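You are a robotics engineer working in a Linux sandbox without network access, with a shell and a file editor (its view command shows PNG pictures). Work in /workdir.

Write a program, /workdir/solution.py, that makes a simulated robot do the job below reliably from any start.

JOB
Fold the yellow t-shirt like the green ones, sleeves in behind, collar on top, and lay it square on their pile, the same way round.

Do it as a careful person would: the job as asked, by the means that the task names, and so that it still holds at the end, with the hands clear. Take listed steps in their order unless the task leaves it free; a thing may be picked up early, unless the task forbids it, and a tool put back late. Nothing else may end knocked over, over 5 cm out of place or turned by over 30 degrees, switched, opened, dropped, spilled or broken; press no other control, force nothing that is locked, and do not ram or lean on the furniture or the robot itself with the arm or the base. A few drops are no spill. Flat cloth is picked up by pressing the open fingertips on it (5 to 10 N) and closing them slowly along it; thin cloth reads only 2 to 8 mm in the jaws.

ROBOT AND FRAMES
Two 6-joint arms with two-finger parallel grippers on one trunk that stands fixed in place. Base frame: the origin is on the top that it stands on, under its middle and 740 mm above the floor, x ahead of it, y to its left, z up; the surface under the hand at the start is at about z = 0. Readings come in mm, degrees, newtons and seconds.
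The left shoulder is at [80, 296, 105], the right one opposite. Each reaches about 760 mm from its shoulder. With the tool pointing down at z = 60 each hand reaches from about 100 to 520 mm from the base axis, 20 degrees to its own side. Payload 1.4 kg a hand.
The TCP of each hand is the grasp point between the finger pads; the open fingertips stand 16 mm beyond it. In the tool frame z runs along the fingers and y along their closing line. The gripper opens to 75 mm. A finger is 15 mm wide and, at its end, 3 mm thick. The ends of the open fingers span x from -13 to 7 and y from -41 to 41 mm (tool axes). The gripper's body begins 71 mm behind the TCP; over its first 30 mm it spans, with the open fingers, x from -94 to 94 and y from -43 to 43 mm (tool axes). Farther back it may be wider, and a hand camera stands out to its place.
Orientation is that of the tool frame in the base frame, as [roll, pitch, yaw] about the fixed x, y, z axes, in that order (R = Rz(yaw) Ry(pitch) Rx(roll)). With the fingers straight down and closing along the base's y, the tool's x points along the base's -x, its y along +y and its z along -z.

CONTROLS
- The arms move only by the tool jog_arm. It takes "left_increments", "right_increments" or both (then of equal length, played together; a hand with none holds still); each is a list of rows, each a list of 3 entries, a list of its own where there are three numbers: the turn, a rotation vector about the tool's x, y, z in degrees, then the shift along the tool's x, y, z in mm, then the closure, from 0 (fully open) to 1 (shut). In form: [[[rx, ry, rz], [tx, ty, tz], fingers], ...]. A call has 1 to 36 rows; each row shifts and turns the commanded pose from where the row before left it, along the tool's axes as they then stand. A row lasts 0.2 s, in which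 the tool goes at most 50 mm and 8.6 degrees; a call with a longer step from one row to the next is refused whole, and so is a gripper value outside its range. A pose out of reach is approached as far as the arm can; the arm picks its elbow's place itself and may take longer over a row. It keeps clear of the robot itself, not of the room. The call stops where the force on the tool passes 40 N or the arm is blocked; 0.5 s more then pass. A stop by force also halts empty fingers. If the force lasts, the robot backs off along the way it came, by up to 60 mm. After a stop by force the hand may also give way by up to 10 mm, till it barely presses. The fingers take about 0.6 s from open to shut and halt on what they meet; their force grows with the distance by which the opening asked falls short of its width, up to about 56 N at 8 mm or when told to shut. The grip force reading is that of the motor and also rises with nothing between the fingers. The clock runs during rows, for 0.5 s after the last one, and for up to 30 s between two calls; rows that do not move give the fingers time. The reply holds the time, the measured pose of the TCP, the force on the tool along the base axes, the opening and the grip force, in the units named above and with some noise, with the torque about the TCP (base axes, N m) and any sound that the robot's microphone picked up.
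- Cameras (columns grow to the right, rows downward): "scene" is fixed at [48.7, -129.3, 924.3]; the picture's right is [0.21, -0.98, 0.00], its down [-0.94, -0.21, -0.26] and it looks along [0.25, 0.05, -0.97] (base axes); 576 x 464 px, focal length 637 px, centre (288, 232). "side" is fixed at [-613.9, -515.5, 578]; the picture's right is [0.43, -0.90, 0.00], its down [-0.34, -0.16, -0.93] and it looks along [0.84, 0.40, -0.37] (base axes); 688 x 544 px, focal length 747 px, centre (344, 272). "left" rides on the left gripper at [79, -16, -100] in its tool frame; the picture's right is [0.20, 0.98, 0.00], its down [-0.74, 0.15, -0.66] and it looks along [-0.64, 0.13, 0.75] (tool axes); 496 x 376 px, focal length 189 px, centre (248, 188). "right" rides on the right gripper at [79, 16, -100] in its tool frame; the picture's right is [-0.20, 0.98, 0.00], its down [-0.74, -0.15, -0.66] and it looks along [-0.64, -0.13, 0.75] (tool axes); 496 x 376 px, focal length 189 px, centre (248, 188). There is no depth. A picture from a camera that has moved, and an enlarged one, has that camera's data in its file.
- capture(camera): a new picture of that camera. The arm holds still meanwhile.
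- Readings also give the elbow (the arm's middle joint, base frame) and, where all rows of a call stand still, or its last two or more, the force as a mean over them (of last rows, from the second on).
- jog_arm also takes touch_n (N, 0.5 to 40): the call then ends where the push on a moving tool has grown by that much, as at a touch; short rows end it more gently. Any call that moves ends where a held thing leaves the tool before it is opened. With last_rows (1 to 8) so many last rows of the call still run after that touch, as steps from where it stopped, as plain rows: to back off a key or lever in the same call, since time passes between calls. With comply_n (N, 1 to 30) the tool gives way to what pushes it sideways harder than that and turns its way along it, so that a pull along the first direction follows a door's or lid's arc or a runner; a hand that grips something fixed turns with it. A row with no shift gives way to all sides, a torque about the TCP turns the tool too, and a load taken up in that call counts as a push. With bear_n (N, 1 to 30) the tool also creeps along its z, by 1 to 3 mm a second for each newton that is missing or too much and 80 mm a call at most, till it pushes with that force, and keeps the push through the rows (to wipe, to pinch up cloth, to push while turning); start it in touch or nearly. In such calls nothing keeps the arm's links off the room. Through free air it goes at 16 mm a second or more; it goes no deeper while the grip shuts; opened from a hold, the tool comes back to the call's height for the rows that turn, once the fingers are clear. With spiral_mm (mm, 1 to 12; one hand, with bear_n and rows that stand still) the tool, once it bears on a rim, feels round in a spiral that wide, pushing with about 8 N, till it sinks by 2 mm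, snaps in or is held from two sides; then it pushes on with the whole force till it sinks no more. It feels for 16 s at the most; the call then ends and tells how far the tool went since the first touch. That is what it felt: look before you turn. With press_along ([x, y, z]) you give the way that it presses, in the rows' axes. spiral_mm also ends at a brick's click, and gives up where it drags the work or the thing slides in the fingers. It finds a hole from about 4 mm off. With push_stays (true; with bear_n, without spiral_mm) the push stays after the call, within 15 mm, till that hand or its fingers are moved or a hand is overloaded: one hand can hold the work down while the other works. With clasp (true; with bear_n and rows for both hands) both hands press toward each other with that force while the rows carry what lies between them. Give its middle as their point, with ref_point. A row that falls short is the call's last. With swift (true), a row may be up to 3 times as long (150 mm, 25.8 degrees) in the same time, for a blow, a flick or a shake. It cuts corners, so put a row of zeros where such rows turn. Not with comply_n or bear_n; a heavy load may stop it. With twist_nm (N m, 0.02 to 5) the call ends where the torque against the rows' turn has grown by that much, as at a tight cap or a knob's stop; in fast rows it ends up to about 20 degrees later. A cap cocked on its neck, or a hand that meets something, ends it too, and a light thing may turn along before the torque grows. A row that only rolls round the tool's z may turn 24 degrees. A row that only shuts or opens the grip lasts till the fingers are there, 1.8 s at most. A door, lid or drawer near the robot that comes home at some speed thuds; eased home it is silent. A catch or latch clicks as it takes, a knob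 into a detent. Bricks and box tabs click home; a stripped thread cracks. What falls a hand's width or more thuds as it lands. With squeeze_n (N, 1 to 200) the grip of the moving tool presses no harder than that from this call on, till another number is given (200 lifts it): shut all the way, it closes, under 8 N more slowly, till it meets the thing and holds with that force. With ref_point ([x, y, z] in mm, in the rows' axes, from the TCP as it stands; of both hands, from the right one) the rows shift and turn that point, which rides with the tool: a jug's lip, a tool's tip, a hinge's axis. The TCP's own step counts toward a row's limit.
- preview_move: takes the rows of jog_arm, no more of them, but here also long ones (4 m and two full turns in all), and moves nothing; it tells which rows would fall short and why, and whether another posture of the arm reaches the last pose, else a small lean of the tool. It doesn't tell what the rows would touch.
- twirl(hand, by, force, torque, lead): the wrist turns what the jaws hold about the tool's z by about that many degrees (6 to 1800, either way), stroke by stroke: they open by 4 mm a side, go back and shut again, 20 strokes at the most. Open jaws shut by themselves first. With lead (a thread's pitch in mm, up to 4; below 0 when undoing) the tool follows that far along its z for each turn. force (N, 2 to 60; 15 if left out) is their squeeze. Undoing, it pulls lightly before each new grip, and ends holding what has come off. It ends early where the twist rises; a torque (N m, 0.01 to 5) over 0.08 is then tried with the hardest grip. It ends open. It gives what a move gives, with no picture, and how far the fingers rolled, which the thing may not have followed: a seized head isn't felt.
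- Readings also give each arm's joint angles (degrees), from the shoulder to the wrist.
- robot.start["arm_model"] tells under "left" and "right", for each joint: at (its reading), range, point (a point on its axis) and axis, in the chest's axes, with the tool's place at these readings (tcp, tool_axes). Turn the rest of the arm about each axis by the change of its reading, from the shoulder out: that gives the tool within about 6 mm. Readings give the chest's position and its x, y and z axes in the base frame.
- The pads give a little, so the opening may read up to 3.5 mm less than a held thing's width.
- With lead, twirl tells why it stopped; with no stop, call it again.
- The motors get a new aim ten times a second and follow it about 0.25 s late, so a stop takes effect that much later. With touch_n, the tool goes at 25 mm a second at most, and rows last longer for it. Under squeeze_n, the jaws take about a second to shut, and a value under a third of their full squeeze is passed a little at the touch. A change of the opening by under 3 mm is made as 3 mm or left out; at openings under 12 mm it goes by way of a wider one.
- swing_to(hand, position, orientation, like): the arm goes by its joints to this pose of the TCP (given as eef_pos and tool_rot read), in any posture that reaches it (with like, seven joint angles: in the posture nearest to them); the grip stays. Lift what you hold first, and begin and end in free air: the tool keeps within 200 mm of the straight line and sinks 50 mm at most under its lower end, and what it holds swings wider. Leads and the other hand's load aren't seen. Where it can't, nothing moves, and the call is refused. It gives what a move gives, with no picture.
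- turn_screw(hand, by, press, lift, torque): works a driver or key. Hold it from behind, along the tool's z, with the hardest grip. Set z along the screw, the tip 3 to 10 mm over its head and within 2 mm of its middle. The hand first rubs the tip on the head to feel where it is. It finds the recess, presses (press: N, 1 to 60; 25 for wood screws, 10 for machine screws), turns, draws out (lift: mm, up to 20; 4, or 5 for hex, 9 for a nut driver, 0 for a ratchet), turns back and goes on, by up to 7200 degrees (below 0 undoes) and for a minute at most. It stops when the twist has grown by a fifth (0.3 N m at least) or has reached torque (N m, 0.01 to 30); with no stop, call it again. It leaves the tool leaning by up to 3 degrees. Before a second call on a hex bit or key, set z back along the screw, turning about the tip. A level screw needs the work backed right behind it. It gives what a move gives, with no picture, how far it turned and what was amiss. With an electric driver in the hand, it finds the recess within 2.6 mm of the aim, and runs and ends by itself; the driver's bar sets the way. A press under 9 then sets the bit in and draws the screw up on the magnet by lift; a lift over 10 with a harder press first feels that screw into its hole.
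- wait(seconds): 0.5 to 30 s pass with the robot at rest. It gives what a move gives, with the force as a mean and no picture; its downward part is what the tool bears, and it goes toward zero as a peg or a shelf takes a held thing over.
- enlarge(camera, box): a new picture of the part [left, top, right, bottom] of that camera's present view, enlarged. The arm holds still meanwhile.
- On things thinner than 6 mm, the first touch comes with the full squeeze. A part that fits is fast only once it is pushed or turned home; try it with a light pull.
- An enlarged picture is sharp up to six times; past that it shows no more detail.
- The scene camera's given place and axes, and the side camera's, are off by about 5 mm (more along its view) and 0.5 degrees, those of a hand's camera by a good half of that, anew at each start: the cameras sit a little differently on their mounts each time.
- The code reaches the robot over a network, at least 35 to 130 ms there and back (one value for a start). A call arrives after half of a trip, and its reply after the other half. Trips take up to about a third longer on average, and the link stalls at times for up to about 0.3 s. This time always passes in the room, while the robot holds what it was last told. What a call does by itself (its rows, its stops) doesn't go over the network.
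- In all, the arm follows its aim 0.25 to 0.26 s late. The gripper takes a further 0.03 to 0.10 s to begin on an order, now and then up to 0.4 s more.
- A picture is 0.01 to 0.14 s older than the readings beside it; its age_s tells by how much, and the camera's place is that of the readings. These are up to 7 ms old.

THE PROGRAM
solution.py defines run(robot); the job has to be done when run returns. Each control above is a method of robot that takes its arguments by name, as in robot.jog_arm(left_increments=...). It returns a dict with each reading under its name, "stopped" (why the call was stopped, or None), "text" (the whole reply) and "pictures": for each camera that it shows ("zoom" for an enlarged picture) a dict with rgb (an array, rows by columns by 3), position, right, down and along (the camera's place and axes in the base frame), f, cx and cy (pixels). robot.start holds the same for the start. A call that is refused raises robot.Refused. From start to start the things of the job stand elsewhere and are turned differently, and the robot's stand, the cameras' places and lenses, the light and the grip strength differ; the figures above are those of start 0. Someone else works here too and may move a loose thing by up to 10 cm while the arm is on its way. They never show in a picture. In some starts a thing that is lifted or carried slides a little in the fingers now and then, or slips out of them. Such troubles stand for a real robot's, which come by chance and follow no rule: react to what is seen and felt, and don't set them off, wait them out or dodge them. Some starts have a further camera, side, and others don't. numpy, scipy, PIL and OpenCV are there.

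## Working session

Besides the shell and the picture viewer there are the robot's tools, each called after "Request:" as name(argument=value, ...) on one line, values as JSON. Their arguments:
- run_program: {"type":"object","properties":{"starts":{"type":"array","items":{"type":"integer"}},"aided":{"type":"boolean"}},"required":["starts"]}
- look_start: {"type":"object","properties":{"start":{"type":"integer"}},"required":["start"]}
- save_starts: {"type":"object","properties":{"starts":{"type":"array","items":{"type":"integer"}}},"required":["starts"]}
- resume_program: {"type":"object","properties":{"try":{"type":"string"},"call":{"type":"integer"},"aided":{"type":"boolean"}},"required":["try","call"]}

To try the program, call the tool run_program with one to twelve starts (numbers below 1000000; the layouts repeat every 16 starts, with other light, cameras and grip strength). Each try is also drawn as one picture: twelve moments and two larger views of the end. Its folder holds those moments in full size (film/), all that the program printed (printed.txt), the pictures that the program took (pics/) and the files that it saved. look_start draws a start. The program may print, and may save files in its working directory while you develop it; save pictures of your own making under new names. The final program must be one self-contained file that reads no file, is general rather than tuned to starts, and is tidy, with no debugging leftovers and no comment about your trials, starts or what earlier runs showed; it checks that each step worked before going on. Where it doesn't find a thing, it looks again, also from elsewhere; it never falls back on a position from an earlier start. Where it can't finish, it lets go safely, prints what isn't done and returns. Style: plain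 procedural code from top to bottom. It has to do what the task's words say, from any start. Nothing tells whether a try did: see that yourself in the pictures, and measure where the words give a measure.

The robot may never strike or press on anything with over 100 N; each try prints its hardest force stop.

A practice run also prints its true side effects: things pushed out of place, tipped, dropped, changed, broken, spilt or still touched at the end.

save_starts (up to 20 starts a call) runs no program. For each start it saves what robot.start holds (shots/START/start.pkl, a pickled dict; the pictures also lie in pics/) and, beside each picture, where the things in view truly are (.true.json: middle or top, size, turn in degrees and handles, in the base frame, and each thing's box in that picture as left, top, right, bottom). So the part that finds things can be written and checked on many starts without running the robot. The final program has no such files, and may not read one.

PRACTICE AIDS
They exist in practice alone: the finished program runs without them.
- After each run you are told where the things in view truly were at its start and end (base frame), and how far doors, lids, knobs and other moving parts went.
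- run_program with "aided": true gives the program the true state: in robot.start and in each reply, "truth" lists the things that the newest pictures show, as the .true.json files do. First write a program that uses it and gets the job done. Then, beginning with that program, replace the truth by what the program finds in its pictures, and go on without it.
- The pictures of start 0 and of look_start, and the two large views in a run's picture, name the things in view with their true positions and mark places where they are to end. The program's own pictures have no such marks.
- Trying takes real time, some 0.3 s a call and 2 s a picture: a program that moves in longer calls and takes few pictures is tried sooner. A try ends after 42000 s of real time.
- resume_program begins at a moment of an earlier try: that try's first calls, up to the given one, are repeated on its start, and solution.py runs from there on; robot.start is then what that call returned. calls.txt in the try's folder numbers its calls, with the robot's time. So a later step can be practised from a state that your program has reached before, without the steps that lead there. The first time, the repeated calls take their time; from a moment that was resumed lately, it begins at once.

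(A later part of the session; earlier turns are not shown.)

View /workdir/v/a.png

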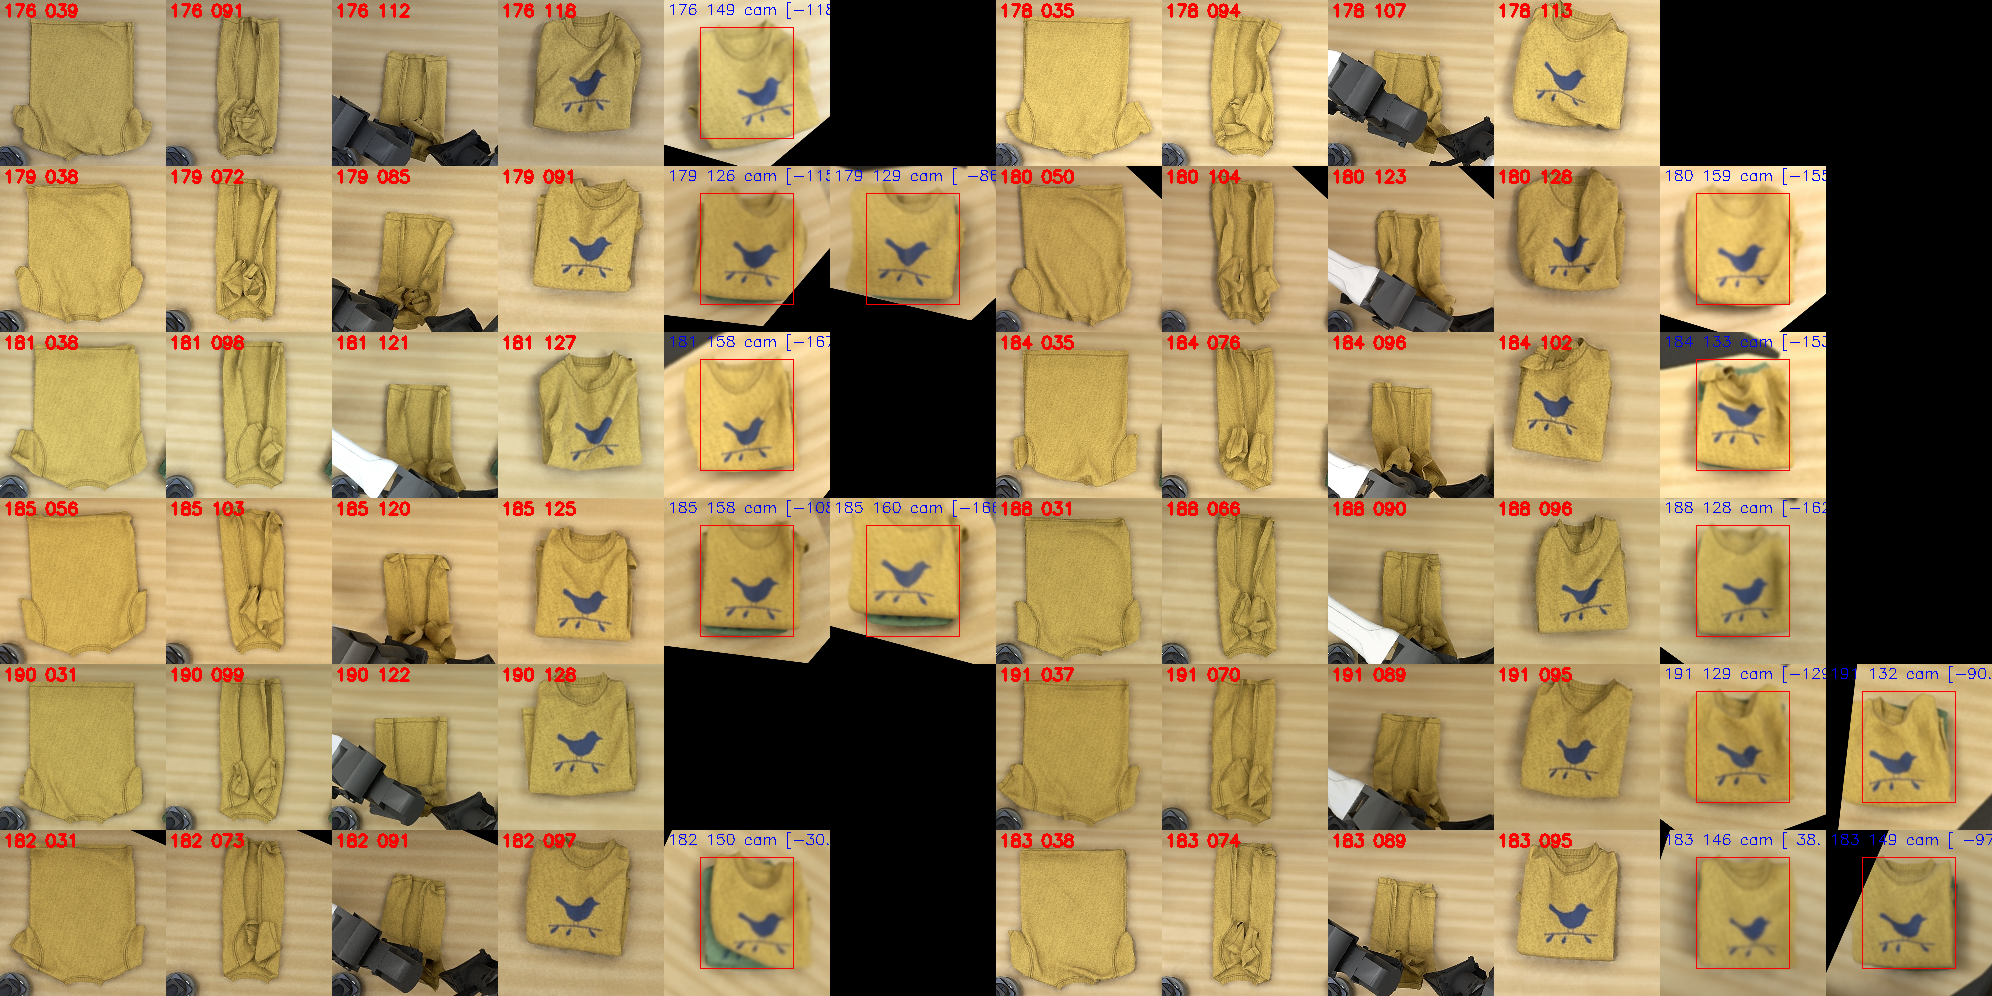

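```bash
cd /workdir; ls; wc -l parts/*.py; cat parts/00* parts/05_dev.py parts/10_arm.py parts/20_hands.py 2>/dev/null
```

```text
L.py
b.sh
bs.py
bs2.py
bv.py
ds.pkl
ds.py
ds2.py
dv.py
ed.py
eg.py
eg2.py
eg3.py
exp.py
exp_016.py
exp_side.py
fin.py
fv.py
gr.py
hd.py
hd2.py
hd3.py
hg.py
hv.py
kin.py
kn.py
lk.py
m2.py
mock.py
motion.py
mv.py
ov.py
packs.py
parts
parts_017
parts_018
parts_019
parts_026
parts_029
parts_030
parts_033
parts_036
parts_038
parts_039
parts_044
parts_047
parts_old
pics
pk.py
pv.py
runs
rv.py
rv2.py
s1.py
s2.py
s3.py
sh2.py
shots
sm.py
solution.py
sq.py
start0
sv.py
sv2.py
t.py
t2.py
t3.py
tp.py
tq.py
tr.py
tr2.py
util.py
v
vw.py
x_begin.py
x_fold.py
x_hang.py
x_loose.py
x_push.py
x_res.py
x_roll.py
   46 parts/05_dev.py
  249 parts/10_arm.py
  250 parts/20_hands.py
  207 parts/30_sight.py
   95 parts/40_pile.py
  262 parts/50_spread.py
  205 parts/60_fold.py
   79 parts/65_slide.py
  299 parts/70_stack.py
   56 parts/80_job.py
 1748 total
CAP = 300.0
AGAIN = False
ONCE = True
import numpy as np; np.set_printoptions(suppress=True, linewidth=250)
def log(*a):
    with open("log.txt", "a") as f:
        print(*a, file=f)


def check_paths(paths):
    if last["time"] > CAP and not room.get("capped"):
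        room["capped"] = True
        raise Unfinished("time cap")
    for h, p in paths.items():
        s = slack(h, p)
        if s.min() < -2.5: log("REACH", h, s.min().round(1), p[s.argmin()].round())
    both = [paths.get(h, aim[h][None]) for h in SIDE]
    n = max(len(b) for b in both)
    g = arms_apart(*[b[np.minimum(np.arange(n), len(b) - 1)] for b in both])
    if g.min() < 22: log("ARMS", g.min().round(), g.argmin(), n, [b[min(g.argmin(), len(b) - 1), :6].round().astype(int).tolist() for b in both])


def show(tag="", hands=("left", "right")):
    log(tag, last["time"], *[f"{h[0]} {measured(h)[:6].round().astype(int).tolist()} e{(measured(h)-aim[h])[:3].round().astype(int).tolist()} gap {last[h+'_finger_gap']}".replace(", ", ",") for h in hands])


def told(r):
    for t in r.get("truth", []):
        if "yellow" in t["name"]:
            log("   truth", str([t["own_corners"], t["neck"], t["lies_open"], t["top_z"], t["corners"]]).replace(".0,", ",").replace(".0]", "]").replace(" ", ""))
        elif "green" in t["name"] and room.get(("green", t["centre"][2] > 20)) != t["centre"]:
            room["green", t["centre"][2] > 20] = t["centre"]; log("   green", t["centre"], t["yaw"] + 90, t["tilt"])


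def boxed(b):
    log("BOX", last["time"], b["middle"].round(), round(heading(b["axis"])), b["size"].round(), round(b["fill"], 2), round(b["out"]))


def peek(robot):
    p = 0.5 * (aim["left"][:3] + aim["right"][:3]); p[2] = max(p[2] - 110, 60)
    if room.get("side"):
        u, z = project(room["side"], p); r = 230 * room["side"]["f"] / z
        told(robot.enlarge(camera="side", box=[int(max(0, u[0] - r)), int(max(0, u[1] - r)), int(min(688, u[0] + r)), int(min(544, u[1] + r))]))
    told(robot.capture(camera="right")); robot.capture(camera="left")


import cv2
import numpy as np
from scipy import interpolate, ndimage, optimize, spatial
from scipy.spatial.transform import Rotation as Rot

# ---------------------------------------------------------------- the arms
# A hand's pose is [x, y, z, tilt, lean, spin, closure]: the fingertips stand at x, y, z; the fingers
# tilt from straight down away from the arm's base, lean sideways, and spin about themselves.

SIDE = {"left": 1.0, "right": -1.0}
OTHER = {"left": "right", "right": "left"}
DOWN = np.diag([-1.0, 1.0, -1.0])
UPPER_ARM, FOREARM, FOREARM_BEND = 264.0, 252.2, 13.76
WRIST, HAND, HAND_OFFSET = 74.0, 165.7, 44.5
FINGERTIPS = np.array([-3.0, 0.0, 16.0])
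JOINT_LOW = np.array([-135.0, -83.0, 7.0, -84.0, 8.0, -113.0])
JOINT_HIGH = np.array([135.0, 113.0, 169.0, 84.0, 172.0, 113.0])
MAST = np.array([[0.0, 0.0, 0.0], [0.0, 0.0, 70.0], [-200.0, 0.0, 750.0]])
SHELF = np.array([335.0, 620.0])
UP = np.array([0.0, 0.0, 1.0])

room = {"wall": (np.array([0.70, 0.714, 0.0]), 541.0)}
aim = {}
last = {}


class Unfinished(Exception):
    """The job cannot go on; the message tells why."""


def unit(v):
    return np.asarray(v, float) / max(np.linalg.norm(v), 1e-9)


def heading(v):
    return np.degrees(np.arctan2(v[1], v[0]))


def toward(degrees):
    return np.array([np.cos(np.radians(degrees)), np.sin(np.radians(degrees))])


def left_of(v):
    return np.array([-v[1], v[0]])


def wrap(degrees):
    return (degrees + 180.0) % 360.0 - 180.0


def foot(hand):
    return np.array([60.0, 300.0 * SIDE[hand], 0.0])


def reach(hand, p):
    return np.linalg.norm(p[:2] - foot(hand)[:2])


def facing(hand, p):
    p = np.asarray(p, float)
    return np.degrees(np.arctan2(p[..., 1] - foot(hand)[1], p[..., 0] - foot(hand)[0]))


def axes_of(hand, poses):
    """Tool axes (n, 3, 3) of poses (n, 7)."""
    poses = np.atleast_2d(poses)
    wrist = Rot.from_euler("YXZ", poses[:, 3:6] * [-1, 1, -1], degrees=True)
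    return (Rot.from_euler("z", facing(hand, poses)[:, None], degrees=True) * wrist).as_matrix() @ DOWN


def pose_of(hand, p, axes, closure):
    """The pose with the fingertips at p and these tool axes; or one pose for each of many axes."""
    turned = Rot.from_euler("z", -facing(hand, p), degrees=True) * Rot.from_matrix(axes @ DOWN)
    poses = np.zeros(np.shape(axes)[:-2] + (7,))
    poses[..., :3], poses[..., 3:6], poses[..., 6] = p, turned.as_euler("YXZ", degrees=True) * [-1, 1, -1], closure
    return poses


def posture(hand, poses):
    """Joint angles and the places of the arm's parts for poses (n, 7)."""
    poses = np.atleast_2d(poses)
    R = axes_of(hand, poses)
    p = poses[:, :3] - R @ FINGERTIPS
    x, z = R[:, :, 0], R[:, :, 2]
    root = foot(hand) + 105.0 * UP
    w = p - HAND_OFFSET * x - HAND * z - root
    yaw = np.arctan2(w[:, 1], w[:, 0])
    out = np.stack([np.cos(yaw), np.sin(yaw), 0 * yaw], 1)
    pitch = np.arctan2((z * out).sum(1), z[:, 2]) % (2 * np.pi)
    r = (w * out).sum(1) - 20.0 - WRIST * np.sin(pitch)
    h = w[:, 2] - WRIST * np.cos(pitch)
    cosine = (r * r + h * h - UPPER_ARM ** 2 - FOREARM ** 2) / (2 * UPPER_ARM * FOREARM)
    bend = np.arccos(np.clip(cosine, -1, 1))
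    shoulder = np.arctan2(r, h) - np.arctan2(FOREARM * np.sin(bend), UPPER_ARM + FOREARM * np.cos(bend))
    elbow = bend + np.radians(FOREARM_BEND)
    x0 = np.cos(pitch)[:, None] * out - np.sin(pitch)[:, None] * UP
    roll = np.arctan2((x * np.cross(z, x0)).sum(1), (x * x0).sum(1))
    swing = np.arccos(np.clip((z * np.cross(UP, out)).sum(1), -1, 1))
    angles = np.degrees(np.stack([yaw, shoulder, elbow, pitch - shoulder - elbow, swing, roll], 1))
    parts = {
        "shoulder": root + 20.0 * out,
        "elbow": root + (20.0 + UPPER_ARM * np.sin(shoulder))[:, None] * out + UPPER_ARM * np.cos(shoulder)[:, None] * UP,
        "wrist": root + (20.0 + r)[:, None] * out + h[:, None] * UP,
        "cuff": root + w,
        "body": p + R @ np.array([-44.0, 0.0, -90.0]),
        "camera": p + R @ np.array([79.0, -16.0 * SIDE[hand], -100.0]),
        "motor": root + w - 50.0 * x0,
        "tip": poses[:, :3],
    }
    return angles, 200.0 * (np.interp(poses[:, 2], [15.0, 40.0, 160.0], [0.68, 0.84, 0.95]) - cosine), parts


def segment_distance(p, a, b):
    d = b - a
    s = np.clip(((p - a) * d).sum(-1) / (d * d).sum(-1), 0, 1)
    return np.linalg.norm(p - a - s[..., None] * d, axis=-1)


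def slack(hand, poses):
    """How far poses stay inside the joints' ranges and clear of robot and room; below 0 they don't."""
    angles, stretch, parts = posture(hand, poses)
    normal, wall = room["wall"]
    gaps = [segment_distance(parts["camera"], parts["shoulder"], parts["elbow"]) - 62.0,
            np.linalg.norm(parts["camera"] - parts["shoulder"], axis=1) - 85.0,
            parts["camera"][:, 2] - 32.0, parts["body"][:, 2] - 48.0]
    for name, radius in (("tip", 22.0), ("camera", 28.0), ("body", 62.0), ("cuff", 50.0), ("motor", 45.0), ("wrist", 55.0)):
        at = parts[name]
        gaps += [wall - 10.0 - radius - at @ normal,
                 segment_distance(at, foot(hand), foot(hand) + 105.0 * UP) - 45.0 - radius,
                 segment_distance(at, MAST[0], MAST[1]) - 55.0 - radius,
                 segment_distance(at, MAST[1], MAST[2]) - 28.0 - radius]
    for name in ("elbow", "wrist", "motor", "cuff"):
        under = SHELF - np.stack([parts[name] @ normal, parts[name][:, 2]], 1)
        gaps.append(np.linalg.norm(np.maximum(under, 0.0), axis=1) + np.minimum(under.max(1), 0.0) - 55.0)
    in_range = np.minimum(angles - JOINT_LOW, JOINT_HIGH - angles).min(1)
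    return np.minimum(np.minimum(in_range, stretch), np.min(gaps, axis=0) / 2.0)


def arm_balls(hand, poses):
    """The arm as a chain of balls: middles (n, m, 3) and radii (m)."""
    parts = posture(hand, poses)[2]
    balls = [(parts["camera"], 26.0), (parts["body"], 60.0), (parts["cuff"], 48.0), (parts["motor"], 42.0), (parts["tip"], 14.0),
             (0.5 * (parts["tip"] + parts["body"]), 38.0)]
    for a, b in (("shoulder", "elbow"), ("elbow", "wrist")):
        balls += [(parts[a] + s * (parts[b] - parts[a]) + 20.0 * UP, 48.0) for s in (0.25, 0.5, 0.75, 1.0)]
    return np.stack([b[0] for b in balls], 1), np.array([b[1] for b in balls])


def arms_apart(left, right):
    """The gap between the two arms for paired poses."""
    a, ra = arm_balls("left", left)
    b, rb = arm_balls("right", right)
    return (np.linalg.norm(a[:, :, None] - b[:, None], axis=3) - ra[:, None] - rb).min((1, 2))


def within_reach(hand, poses):
    """The poses, each with its tilt changed as little as the arm needs."""
    poses = np.array(np.atleast_2d(poses), float)
    changes = np.array(sorted(np.arange(-60.0, 121.0, 3.0), key=abs))
    tried = np.repeat(poses[:, None], len(changes), 1)
    tried[:, :, 3] += changes
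    room_left = slack(hand, tried.reshape(-1, 7)).reshape(len(poses), -1)
    return tried[np.arange(len(poses)), np.argmax(np.minimum(room_left, 0.0), axis=1)]


def plan_paths(routes, speed):
    """One pose a row for each hand, through its waypoints; the hands pass their waypoints together."""
    count = max(len(r) for r in routes.values())
    points = {h: np.array([aim[h]] + [r[min(i, len(r) - 1)] for i in range(count)], float)
              for h, r in routes.items()}
    spans = np.max([np.abs(np.diff(w, axis=0) * [1, 1, 1, 3, 3, 3, 60]).max(1) for w in points.values()], axis=0)
    marks = np.concatenate([[0.0]] + [i + np.linspace(0, 1, int(s / 12.0) + 2)[1:] for i, s in enumerate(spans)])
    fine, cost = {}, np.full(len(marks) - 1, 1e-4)
    for hand, w in points.items():
        path = within_reach(hand, np.stack([np.interp(marks, np.arange(count + 1), c) for c in w.T], 1))
        path[1:-1, 3] = ndimage.uniform_filter1d(path[:, 3], 3, mode="nearest")[1:-1]
        path[0] = w[0]
        R = Rot.from_matrix(axes_of(hand, path))
        turn = np.degrees((R[:-1].inv() * R[1:]).magnitude())
        shift = np.linalg.norm(np.diff(path[:, :3] - R.apply(FINGERTIPS), axis=0), axis=1)
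        cost = np.max([cost, shift / (0.2 * speed), turn / (8.0 if speed <= 245 else 16.0), np.abs(np.diff(path[:, 6])) / 0.34], axis=0)
        fine[hand] = path
    clock = np.concatenate([[0.0], np.cumsum(cost)])
    ticks = np.linspace(0, clock[-1], int(np.ceil(clock[-1] - 1e-6)) + 1)[1:]
    return {h: np.stack([np.interp(ticks, clock, c) for c in path.T], 1) for h, path in fine.items()}


def measured(hand):
    axes = Rot.from_euler("xyz", last[hand + "_tool_rot"], degrees=True).as_matrix()
    gap = last[hand + "_finger_gap"]
    closure = 1.0 if gap < 12.0 else opening(gap)
    return pose_of(hand, np.array(last[hand + "_eef_pos"], float) + axes @ FINGERTIPS, axes, closure)


def anchor(robot, hand):
    """Makes the commanded pose known again: the hand is sent to where it stands."""
    aim[hand] = measured(hand)
    try:
        last.update(robot.swing_to(hand=hand, position=last[hand + "_eef_pos"], orientation=last[hand + "_tool_rot"]))
    except robot.Refused as e:
        log("ANCHOR", e)  # DEV
        pass


def rows_of(hand, path):
    """The rows that take a hand from where it is aimed through a path's poses."""
    poses = np.vstack([aim[hand], path])
    R = Rot.from_matrix(axes_of(hand, poses))
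    turns = (R[:-1].inv() * R[1:]).as_rotvec(degrees=True)
    shifts = R[:-1].inv().apply(np.diff(poses[:, :3] - R.apply(FINGERTIPS), axis=0))
    return [[t.tolist(), s.tolist(), float(np.clip(c, 0, 1))] for t, s, c in zip(turns, shifts, poses[1:, 6])]


def play(robot, paths):
    """Sends the hands along paths of one pose a row. False if the robot stopped short."""
    count = max(len(p) for p in paths.values())
    paths = {h: np.asarray(p)[np.minimum(np.arange(count), len(p) - 1)] for h, p in paths.items()}
    for first in range(0, count, 36):
        rows = {hand + "_increments": rows_of(hand, path[first:first + 36]) for hand, path in paths.items()}
        swift = any(np.linalg.norm(turn) > 8.55 or np.linalg.norm(shift) > 49.5 for some in rows.values() for turn, shift, _ in some)
        reply = robot.jog_arm(**rows, **({"swift": True} if swift else {}))
        last.update(reply)
        for hand, path in paths.items():
            aim[hand] = np.array(path[first:first + 36][-1])
        if reply["stopped"] or any("out of reach" in key for key in reply):
            log("STOP", reply["stopped"], [str(v)[:90] for k, v in reply.items() if "out of reach" in k], [(measured(h)[:3].round().tolist(), last[h + "_force"]) for h in paths])  # DEV
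            for hand in paths:
                anchor(robot, hand)
            return False
    return True


def move(robot, routes, speed=240.0, rest=0):
    paths = plan_paths(routes, speed)
    check_paths(paths)  # DEV
    return play(robot, {h: np.vstack([p] + [p[-1:]] * rest) for h, p in paths.items()})


def changed(pose, xy=None, z=None, tilt=None, lean=None, spin=None, closure=None):
    """A copy of a pose with some of its values replaced."""
    pose = np.array(pose, float)
    for where, value in ((slice(0, 2), xy), (2, z), (3, tilt), (4, lean), (5, spin), (6, closure)):
        if value is not None:
            pose[where] = value
    return pose


def opening(mm):
    return 1.0 - mm / 75.0


# ---------------------------------------------------------------- handling cloth

ELBOW_ROOM = 36.0


def parked(hand):
    """A pose that leaves the table free for the scene camera."""
    return np.array([*{"left": (60.0, 480.0), "right": (130.0, -510.0)}[hand], 110.0, 0.0, 0.0, 0.0, opening(40)])


def ready(hand):
    """The pose by way of which a hand leaves its parking place and returns to it."""
    return changed(parked(hand), xy=foot(hand)[:2] + [190.0, -20.0 * SIDE[hand]], z=130.0)


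def grip_choices(hand, xy, closing, leeway, z):
    """Poses that pinch at a point along a heading, as (cost, pose), best first."""
    ways = np.array([(closing + half + turn, tilt, lean, abs(turn), abs(lean))
                     for half in (0.0, 180.0) for turn in np.unique(np.linspace(-leeway, leeway, 13))
                     for tilt in np.arange(-60.0, 61.0, 5.0) for lean in (0.0, -10.0, 10.0, -20.0, 20.0)])
    axes = Rot.from_euler("ZYX", np.stack([ways[:, 0] - 90.0, -ways[:, 1], ways[:, 2]], 1), degrees=True).as_matrix() @ DOWN
    poses = pose_of(hand, np.array([xy[0], xy[1], z]), axes, 0.0)
    out = 10.0 * unit(xy - foot(hand)[:2])
    fits = np.min([slack(hand, poses + [*step, 0, 0, 0, 0]) for step in ((0, 0, 0), (*out, 30), (*-out, 30))], axis=0) >= 0
    radial = np.abs(np.sin(np.radians(poses[:, 5]))) * max(reach(hand, xy) - 380.0, 0.0)
    cost = np.abs(ways[:, 1]) + 4.0 * ways[:, 4] + 32.0 * ways[:, 3] / (leeway + 1.0) + 0.04 * np.abs(poses[:, 5]) + 0.4 * radial
    return [(cost[i], poses[i]) for i in np.argsort(cost) if fits[i]]


def holds(hand):
    return 0.8 < last[hand + "_finger_gap"] < 25.0 and aim[hand][6] > 0.99


def route_to(hand, pose, clear):
    """Waypoints through free air to a pose."""
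    route = [changed(aim[hand], z=max(aim[hand][2], clear))]
    if SIDE[hand] * (aim[hand][1] - foot(hand)[1]) > 60.0 and aim[hand][0] < 200.0:
        route.append(changed(ready(hand), spin=0.4 * pose[5], closure=pose[6]))
    return route + [changed(pose, z=max(pose[2], clear)), pose]


def give_of(hand, xy):
    """How far beyond the fingertips the soft arm has to be sent to press with about 7 N."""
    return 13.0 + 0.04 * max(reach(hand, xy) - 240.0, 0.0)


def droop_of(hand, xy):
    """How much lower than they read the fingertips of a far stretched arm may stand."""
    return 0.12 * max(reach(hand, xy) - 430.0, 0.0)


def closing_line(hand, pose, way):
    """The level direction in which the fingers close, the one of its two senses that lies nearer to way."""
    line = unit(axes_of(hand, pose)[0, :2, 1])
    return line if line @ way > 0 else -line


def pinch(robot, grips, inward, wanted=None, gap=36.0, clear=75.0, press=True):
    """Presses the open fingertips on the cloth and closes them. grips: hand -> pose; inward: hand -> way into the cloth.

    With wanted (hand -> depth) a hand takes an edge: its camera sets one finger about so far inside that edge,
    and the hand moves as it closes, so that this finger stands still.
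    Returns the holds: for each hand its pose and how far inside the edge it has closed."""
    lines = {h: closing_line(h, g, inward[h]) for h, g in grips.items()}
    slides = {h: (0.5 * gap if wanted else 8.0) * line for h, line in lines.items()}
    shorts = {h: (0.9 if wanted else 0.0) * droop_of(h, g) * toward(facing(h, g)) for h, g in grips.items()}
    starts = {h: within_reach(h, changed(g, g[:2] - slides[h] + shorts[h], closure=opening(gap)))[0] for h, g in grips.items()}
    hovers = {h: changed(s, z=s[2] + 20.0 + droop_of(h, s)) for h, s in starts.items()}
    routes = {h: route_to(h, hover, starts[h][2] + clear) for h, hover in hovers.items()}
    longest = max(len(r) for r in routes.values())
    if not move(robot, {h: r[:1] * (longest - len(r)) + r for h, r in routes.items()}, speed=300.0):
        return {}
    show("  hover", grips)  # DEV
    lows = {h: changed(s, s[:2] - 0.5 * np.clip(measured(h)[:2] - s[:2], -12.0, 12.0),
                       s[2] + (7.0 - 0.8 * give_of(h, s) + 0.5 * droop_of(h, s) if press else 0.0)) for h, s in starts.items()}
    play(robot, {h: np.array([0.5 * (hovers[h] + low), low, low]) for h, low in lows.items()})
    wanted, astray = wanted or dict.fromkeys(grips, 0.0), list(grips) if wanted else []
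    depths = dict(wanted)
    for moves_left in (2, 1, 0):
        paths = {}
        for hand in astray:
            lowest = measured(hand)[:3] - 10.0 * abs(axes_of(hand, measured(hand))[0, 2, 0]) * UP
            inside = edge_under(robot.capture(camera=hand)["pictures"][hand], lowest, lines[hand], gap)
            depths[hand] = wanted[hand] if inside is None else inside + 0.5 * gap
            log("  edge", hand, inside, measured(hand)[:3].round())  # DEV
            step = np.clip(wanted[hand] - depths[hand], -25.0, 25.0)
            low = within_reach(hand, changed(lows[hand], lows[hand][:2] + step * lines[hand]))[0]
            if abs(step) > 7.0 and moves_left and np.linalg.norm(low[:2]) > 138.0:
                top = max(hovers[hand][2], measured(hand)[2] + 18.0 + droop_of(hand, low))
                lifted, over, lows[hand] = changed(lows[hand], z=top), changed(low, z=top), low
                paths[hand] = np.array([lifted, lifted, lifted, over, over, 0.5 * (over + low), low, low])
        astray = list(paths)
        if paths:
            play(robot, paths)
    held, paths = {}, {}
    for hand, grip in grips.items():
        at, slide = measured(hand), slides[hand]
        deeper = max(aim[hand][2] - at[2] + give_of(hand, at), 3.0) if press else 0.0
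        back = unit(foot(hand)[:2] - at[:2])
        pressed = changed(aim[hand], aim[hand][:2] + 0.7 * deeper * back, aim[hand][2] - deeper)
        shut = changed(pressed, pressed[:2] + slide + 0.6 * droop_of(hand, at) * back, pressed[2] - 2.0, closure=1.0)
        paths[hand] = np.vstack([0.5 * (aim[hand] + pressed), np.linspace(pressed, shut, 6), shut])
        held[hand] = (changed(grip, at[:2] + slide, at[2], closure=1.0),
                      wanted[hand] + np.clip(depths[hand] - wanted[hand], -10.0, 10.0))
    for _ in range(3):
        if play(robot, paths):
            break
        paths = {h: np.vstack([np.linspace(aim[h], path[-1], 7)[1:], path[-1]]) for h, path in paths.items()}
    show("  pinch", grips)  # DEV
    return held


def take_hold(robot, grips, inward, depths=None, gap=36.0, least=0.0, aside=0.0):
    """Pinches; a hand that holds nothing, or less than least, tries again farther in and aside. Returns the holds, or None."""
    if grips is None:
        log("NO GRIP")  # DEV
        return None
    held = pinch(robot, grips, inward, depths, gap)
    again = {h: changed(g, g[:2] + 6.0 * inward[h] + aside) for h, g in grips.items() if not holds(h) or last[h + "_finger_gap"] < least}
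    if again:
        move(robot, {h: [changed(aim[h], closure=opening(30.0)), changed(aim[h], z=grips[h][2] + 50.0, closure=opening(30.0))] for h in again})
        held.update(pinch(robot, again, inward, depths and {h: depths[h] + 6.0 for h in again}, gap + 6.0, 50.0))
    if all(holds(hand) for hand in grips):
        return held
    let_go(robot)
    return None


def carry(robot, routes, speed, rest=0):
    """Moves hands that hold cloth. If one loses it or is stopped on the way, both set it down and the answer is False."""
    arrived = move(robot, routes, speed, rest) or all(np.linalg.norm(aim[h][:3] - route[-1][:3]) < 45.0 for h, route in routes.items())
    if arrived and all(holds(hand) for hand in routes):
        return True
    let_go(robot)
    return False


def set_down(robot, routes, speed):
    """Carries cloth along routes; their last step makes up for how far the soft arms have trailed until then."""
    if not carry(robot, {h: route[:-1] for h, route in routes.items()}, speed):
        return False
    lags = {h: np.clip(aim[h][:2] - measured(h)[:2], -12.0, 12.0) for h in routes}
    return carry(robot, {h: [changed(route[-1], route[-1][:2] + lags[h])] for h, route in routes.items()}, 0.7 * speed)


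def held_at(hand, xy, z):
    """The pose of a hand that holds cloth at a point, as upright as it can."""
    return changed(aim[hand], xy, z, tilt=min(aim[hand][3], 20.0), lean=0.0)


def is_parked(hand):
    return np.linalg.norm(aim[hand][:3] - parked(hand)[:3]) < 1.0


def park(robot, leads):
    """Sends hands to their parking places by way of leads (hand -> waypoints); one by one if they are stopped."""
    routes = {h: lead + [ready(h), parked(h)] for h, lead in leads.items() if not is_parked(h)}
    if not routes or move(robot, routes, speed=300.0):
        return
    for hand in 2 * list(routes):
        clear = changed(aim[hand], aim[hand][:2] + 0.25 * (ready(hand)[:2] - aim[hand][:2]), max(aim[hand][2], 100.0) + 20.0)
        if is_parked(hand) or move(robot, {hand: [clear, ready(hand), parked(hand)]}):
            continue
        axes = axes_of(hand, ready(hand))[0]
        try:
            last.update(robot.swing_to(hand=hand, position=(ready(hand)[:3] - axes @ FINGERTIPS).tolist(),
                                       orientation=Rot.from_matrix(axes).as_euler("xyz", degrees=True).tolist()))
            aim[hand] = changed(ready(hand), closure=aim[hand][6])
        except robot.Refused:
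            continue


def let_go(robot, away=None, gap=24.0, hands=tuple(SIDE), stay=False):
    """Lowers what the hands hold, opens them, strokes the cloth out along away (hand -> step) and parks them.

    A hand that lies on its side rises as it opens, so that its lower finger doesn't press on what is under it."""
    shut = [hand for hand in hands if aim[hand][6] > 0.9]
    high = [hand for hand in shut if holds(hand) and aim[hand][2] > 90.0]
    if high:
        move(robot, {h: [changed(aim[h], z=70.0)] for h in high})
    if shut:
        rises = {h: 1.8 + gap * max(abs(axes_of(h, aim[h])[0, 2, 1]) - 0.5, 0.0) for h in shut}
        play(robot, {h: np.array([changed(aim[h], z=aim[h][2] + k * rises[h], closure=opening(gap)) for k in (0.5, 0.9, 1.0)]) for h in shut})
    leads = {h: 2 * [changed(aim[h], z=max(aim[h][2], 110.0))] for h in hands}
    for hand in shut:
        off = aim[hand][:2] + (away[hand] if away else 0.0)
        leads[hand] = [changed(aim[hand], off, aim[hand][2] + (25.0 if aim[hand][3] < 60.0 else 6.0), closure=opening(gap)),
                       changed(aim[hand], off + 30.0 * unit(ready(hand)[:2] - off), aim[hand][2] + 80.0, closure=opening(gap))]
    if stay:
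        move(robot, leads, speed=300.0)
    else:
        park(robot, leads)


def carried(hand, grip, xy, z, upright=1.0, turn=0.0):
    """The pose of a hand that has carried its hold elsewhere, turned it, and come so much of the way upright."""
    spin = grip[5] + wrap(facing(hand, xy) - facing(hand, grip)) - turn
    return changed(grip, xy, z, (1.0 - upright) * grip[3], (1.0 - upright) * grip[4], spin, 1.0)


def grips_for(wishes, z=0.0):
    """The best poses to pinch with, or None. wishes: hand -> (point, closing heading, leeway)."""
    choices = {}
    for hand, (xy, closing, leeway) in wishes.items():
        choices[hand] = grip_choices(hand, np.asarray(xy, float), closing, leeway, z)[:100]
        if not choices[hand]:
            return None
    if len(choices) == 1:
        return {hand: found[0][1] for hand, found in choices.items()}
    pairs = sorted(((a + b, left, right) for a, left in choices["left"] for b, right in choices["right"]), key=lambda p: p[0])
    clear = arms_apart(np.array([p[1] for p in pairs]), np.array([p[2] for p in pairs])) >= ELBOW_ROOM
    return dict(zip(SIDE, pairs[np.argmax(clear)][1:])) if clear.any() else None


def leaned_apart(routes, gap=ELBOW_ROOM):
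    """Routes of both hands, with the hands leaned and spun as little as it takes to keep the arms a gap apart."""
    leans, spins = np.array([(lean, spin) for lean in np.arange(0.0, 41.0, 5.0) for spin in (0.0, -15.0, 15.0)]).T
    i, j = np.indices((len(leans), len(leans))).reshape(2, -1)
    cost = leans[i] ** 2 + leans[j] ** 2 + 2.0 * (spins[i] ** 2 + spins[j] ** 2)
    result = {hand: [] for hand in SIDE}
    for poses in zip(routes["left"], routes["right"]):
        hinge = np.array([*left_of(unit(poses[0][:2] - poses[1][:2])), 0.0])
        tried = []
        for hand, pose in zip(SIDE, poses):
            turns = Rot.from_rotvec(np.outer(leans, SIDE[hand] * hinge), degrees=True) * Rot.from_rotvec(np.outer(spins, UP), degrees=True)
            tried.append(within_reach(hand, pose_of(hand, pose[:3], turns.as_matrix() @ axes_of(hand, pose)[0], pose[6])))
        fits = np.minimum(slack("left", tried[0]), 0.0)[i] + np.minimum(slack("right", tried[1]), 0.0)[j]
        best = np.argmax(300.0 * (np.minimum(arms_apart(tried[0][i], tried[1][j]), gap) + 3.0 * fits) - cost)
        result["left"].append(tried[0][i[best]])
        result["right"].append(tried[1][j[best]])
    return result


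def tipped(hand, pose, way, degrees):
    """The pose with the hand's body leaned toward a level direction."""
    turn = Rot.from_rotvec(degrees * np.array([*left_of(unit(way)), 0.0]), degrees=True)
    return pose_of(hand, pose[:3], turn.as_matrix() @ axes_of(hand, pose)[0], pose[6])


def arc(hand, hold, step, end, rise, tip, turn=0.0):
    """Waypoints that carry a held edge over by a step and turn it; the hand ends higher by end and leaned that way by tip."""
    lift = 0.5 * give_of(hand, hold)
    route = [changed(hold, z=hold[2] + lift)]
    for s in np.linspace(0.0, 1.0, 7)[1:]:
        xy = hold[:2] + (0.5 - 0.5 * np.cos(np.pi * s)) * step
        z = hold[2] + lift + (end - lift) * s + rise * np.linalg.norm(step) * np.sin(np.pi * s)
        route.append(tipped(hand, carried(hand, hold, xy, z, s, s * turn), step, tip * s))
    return route
```

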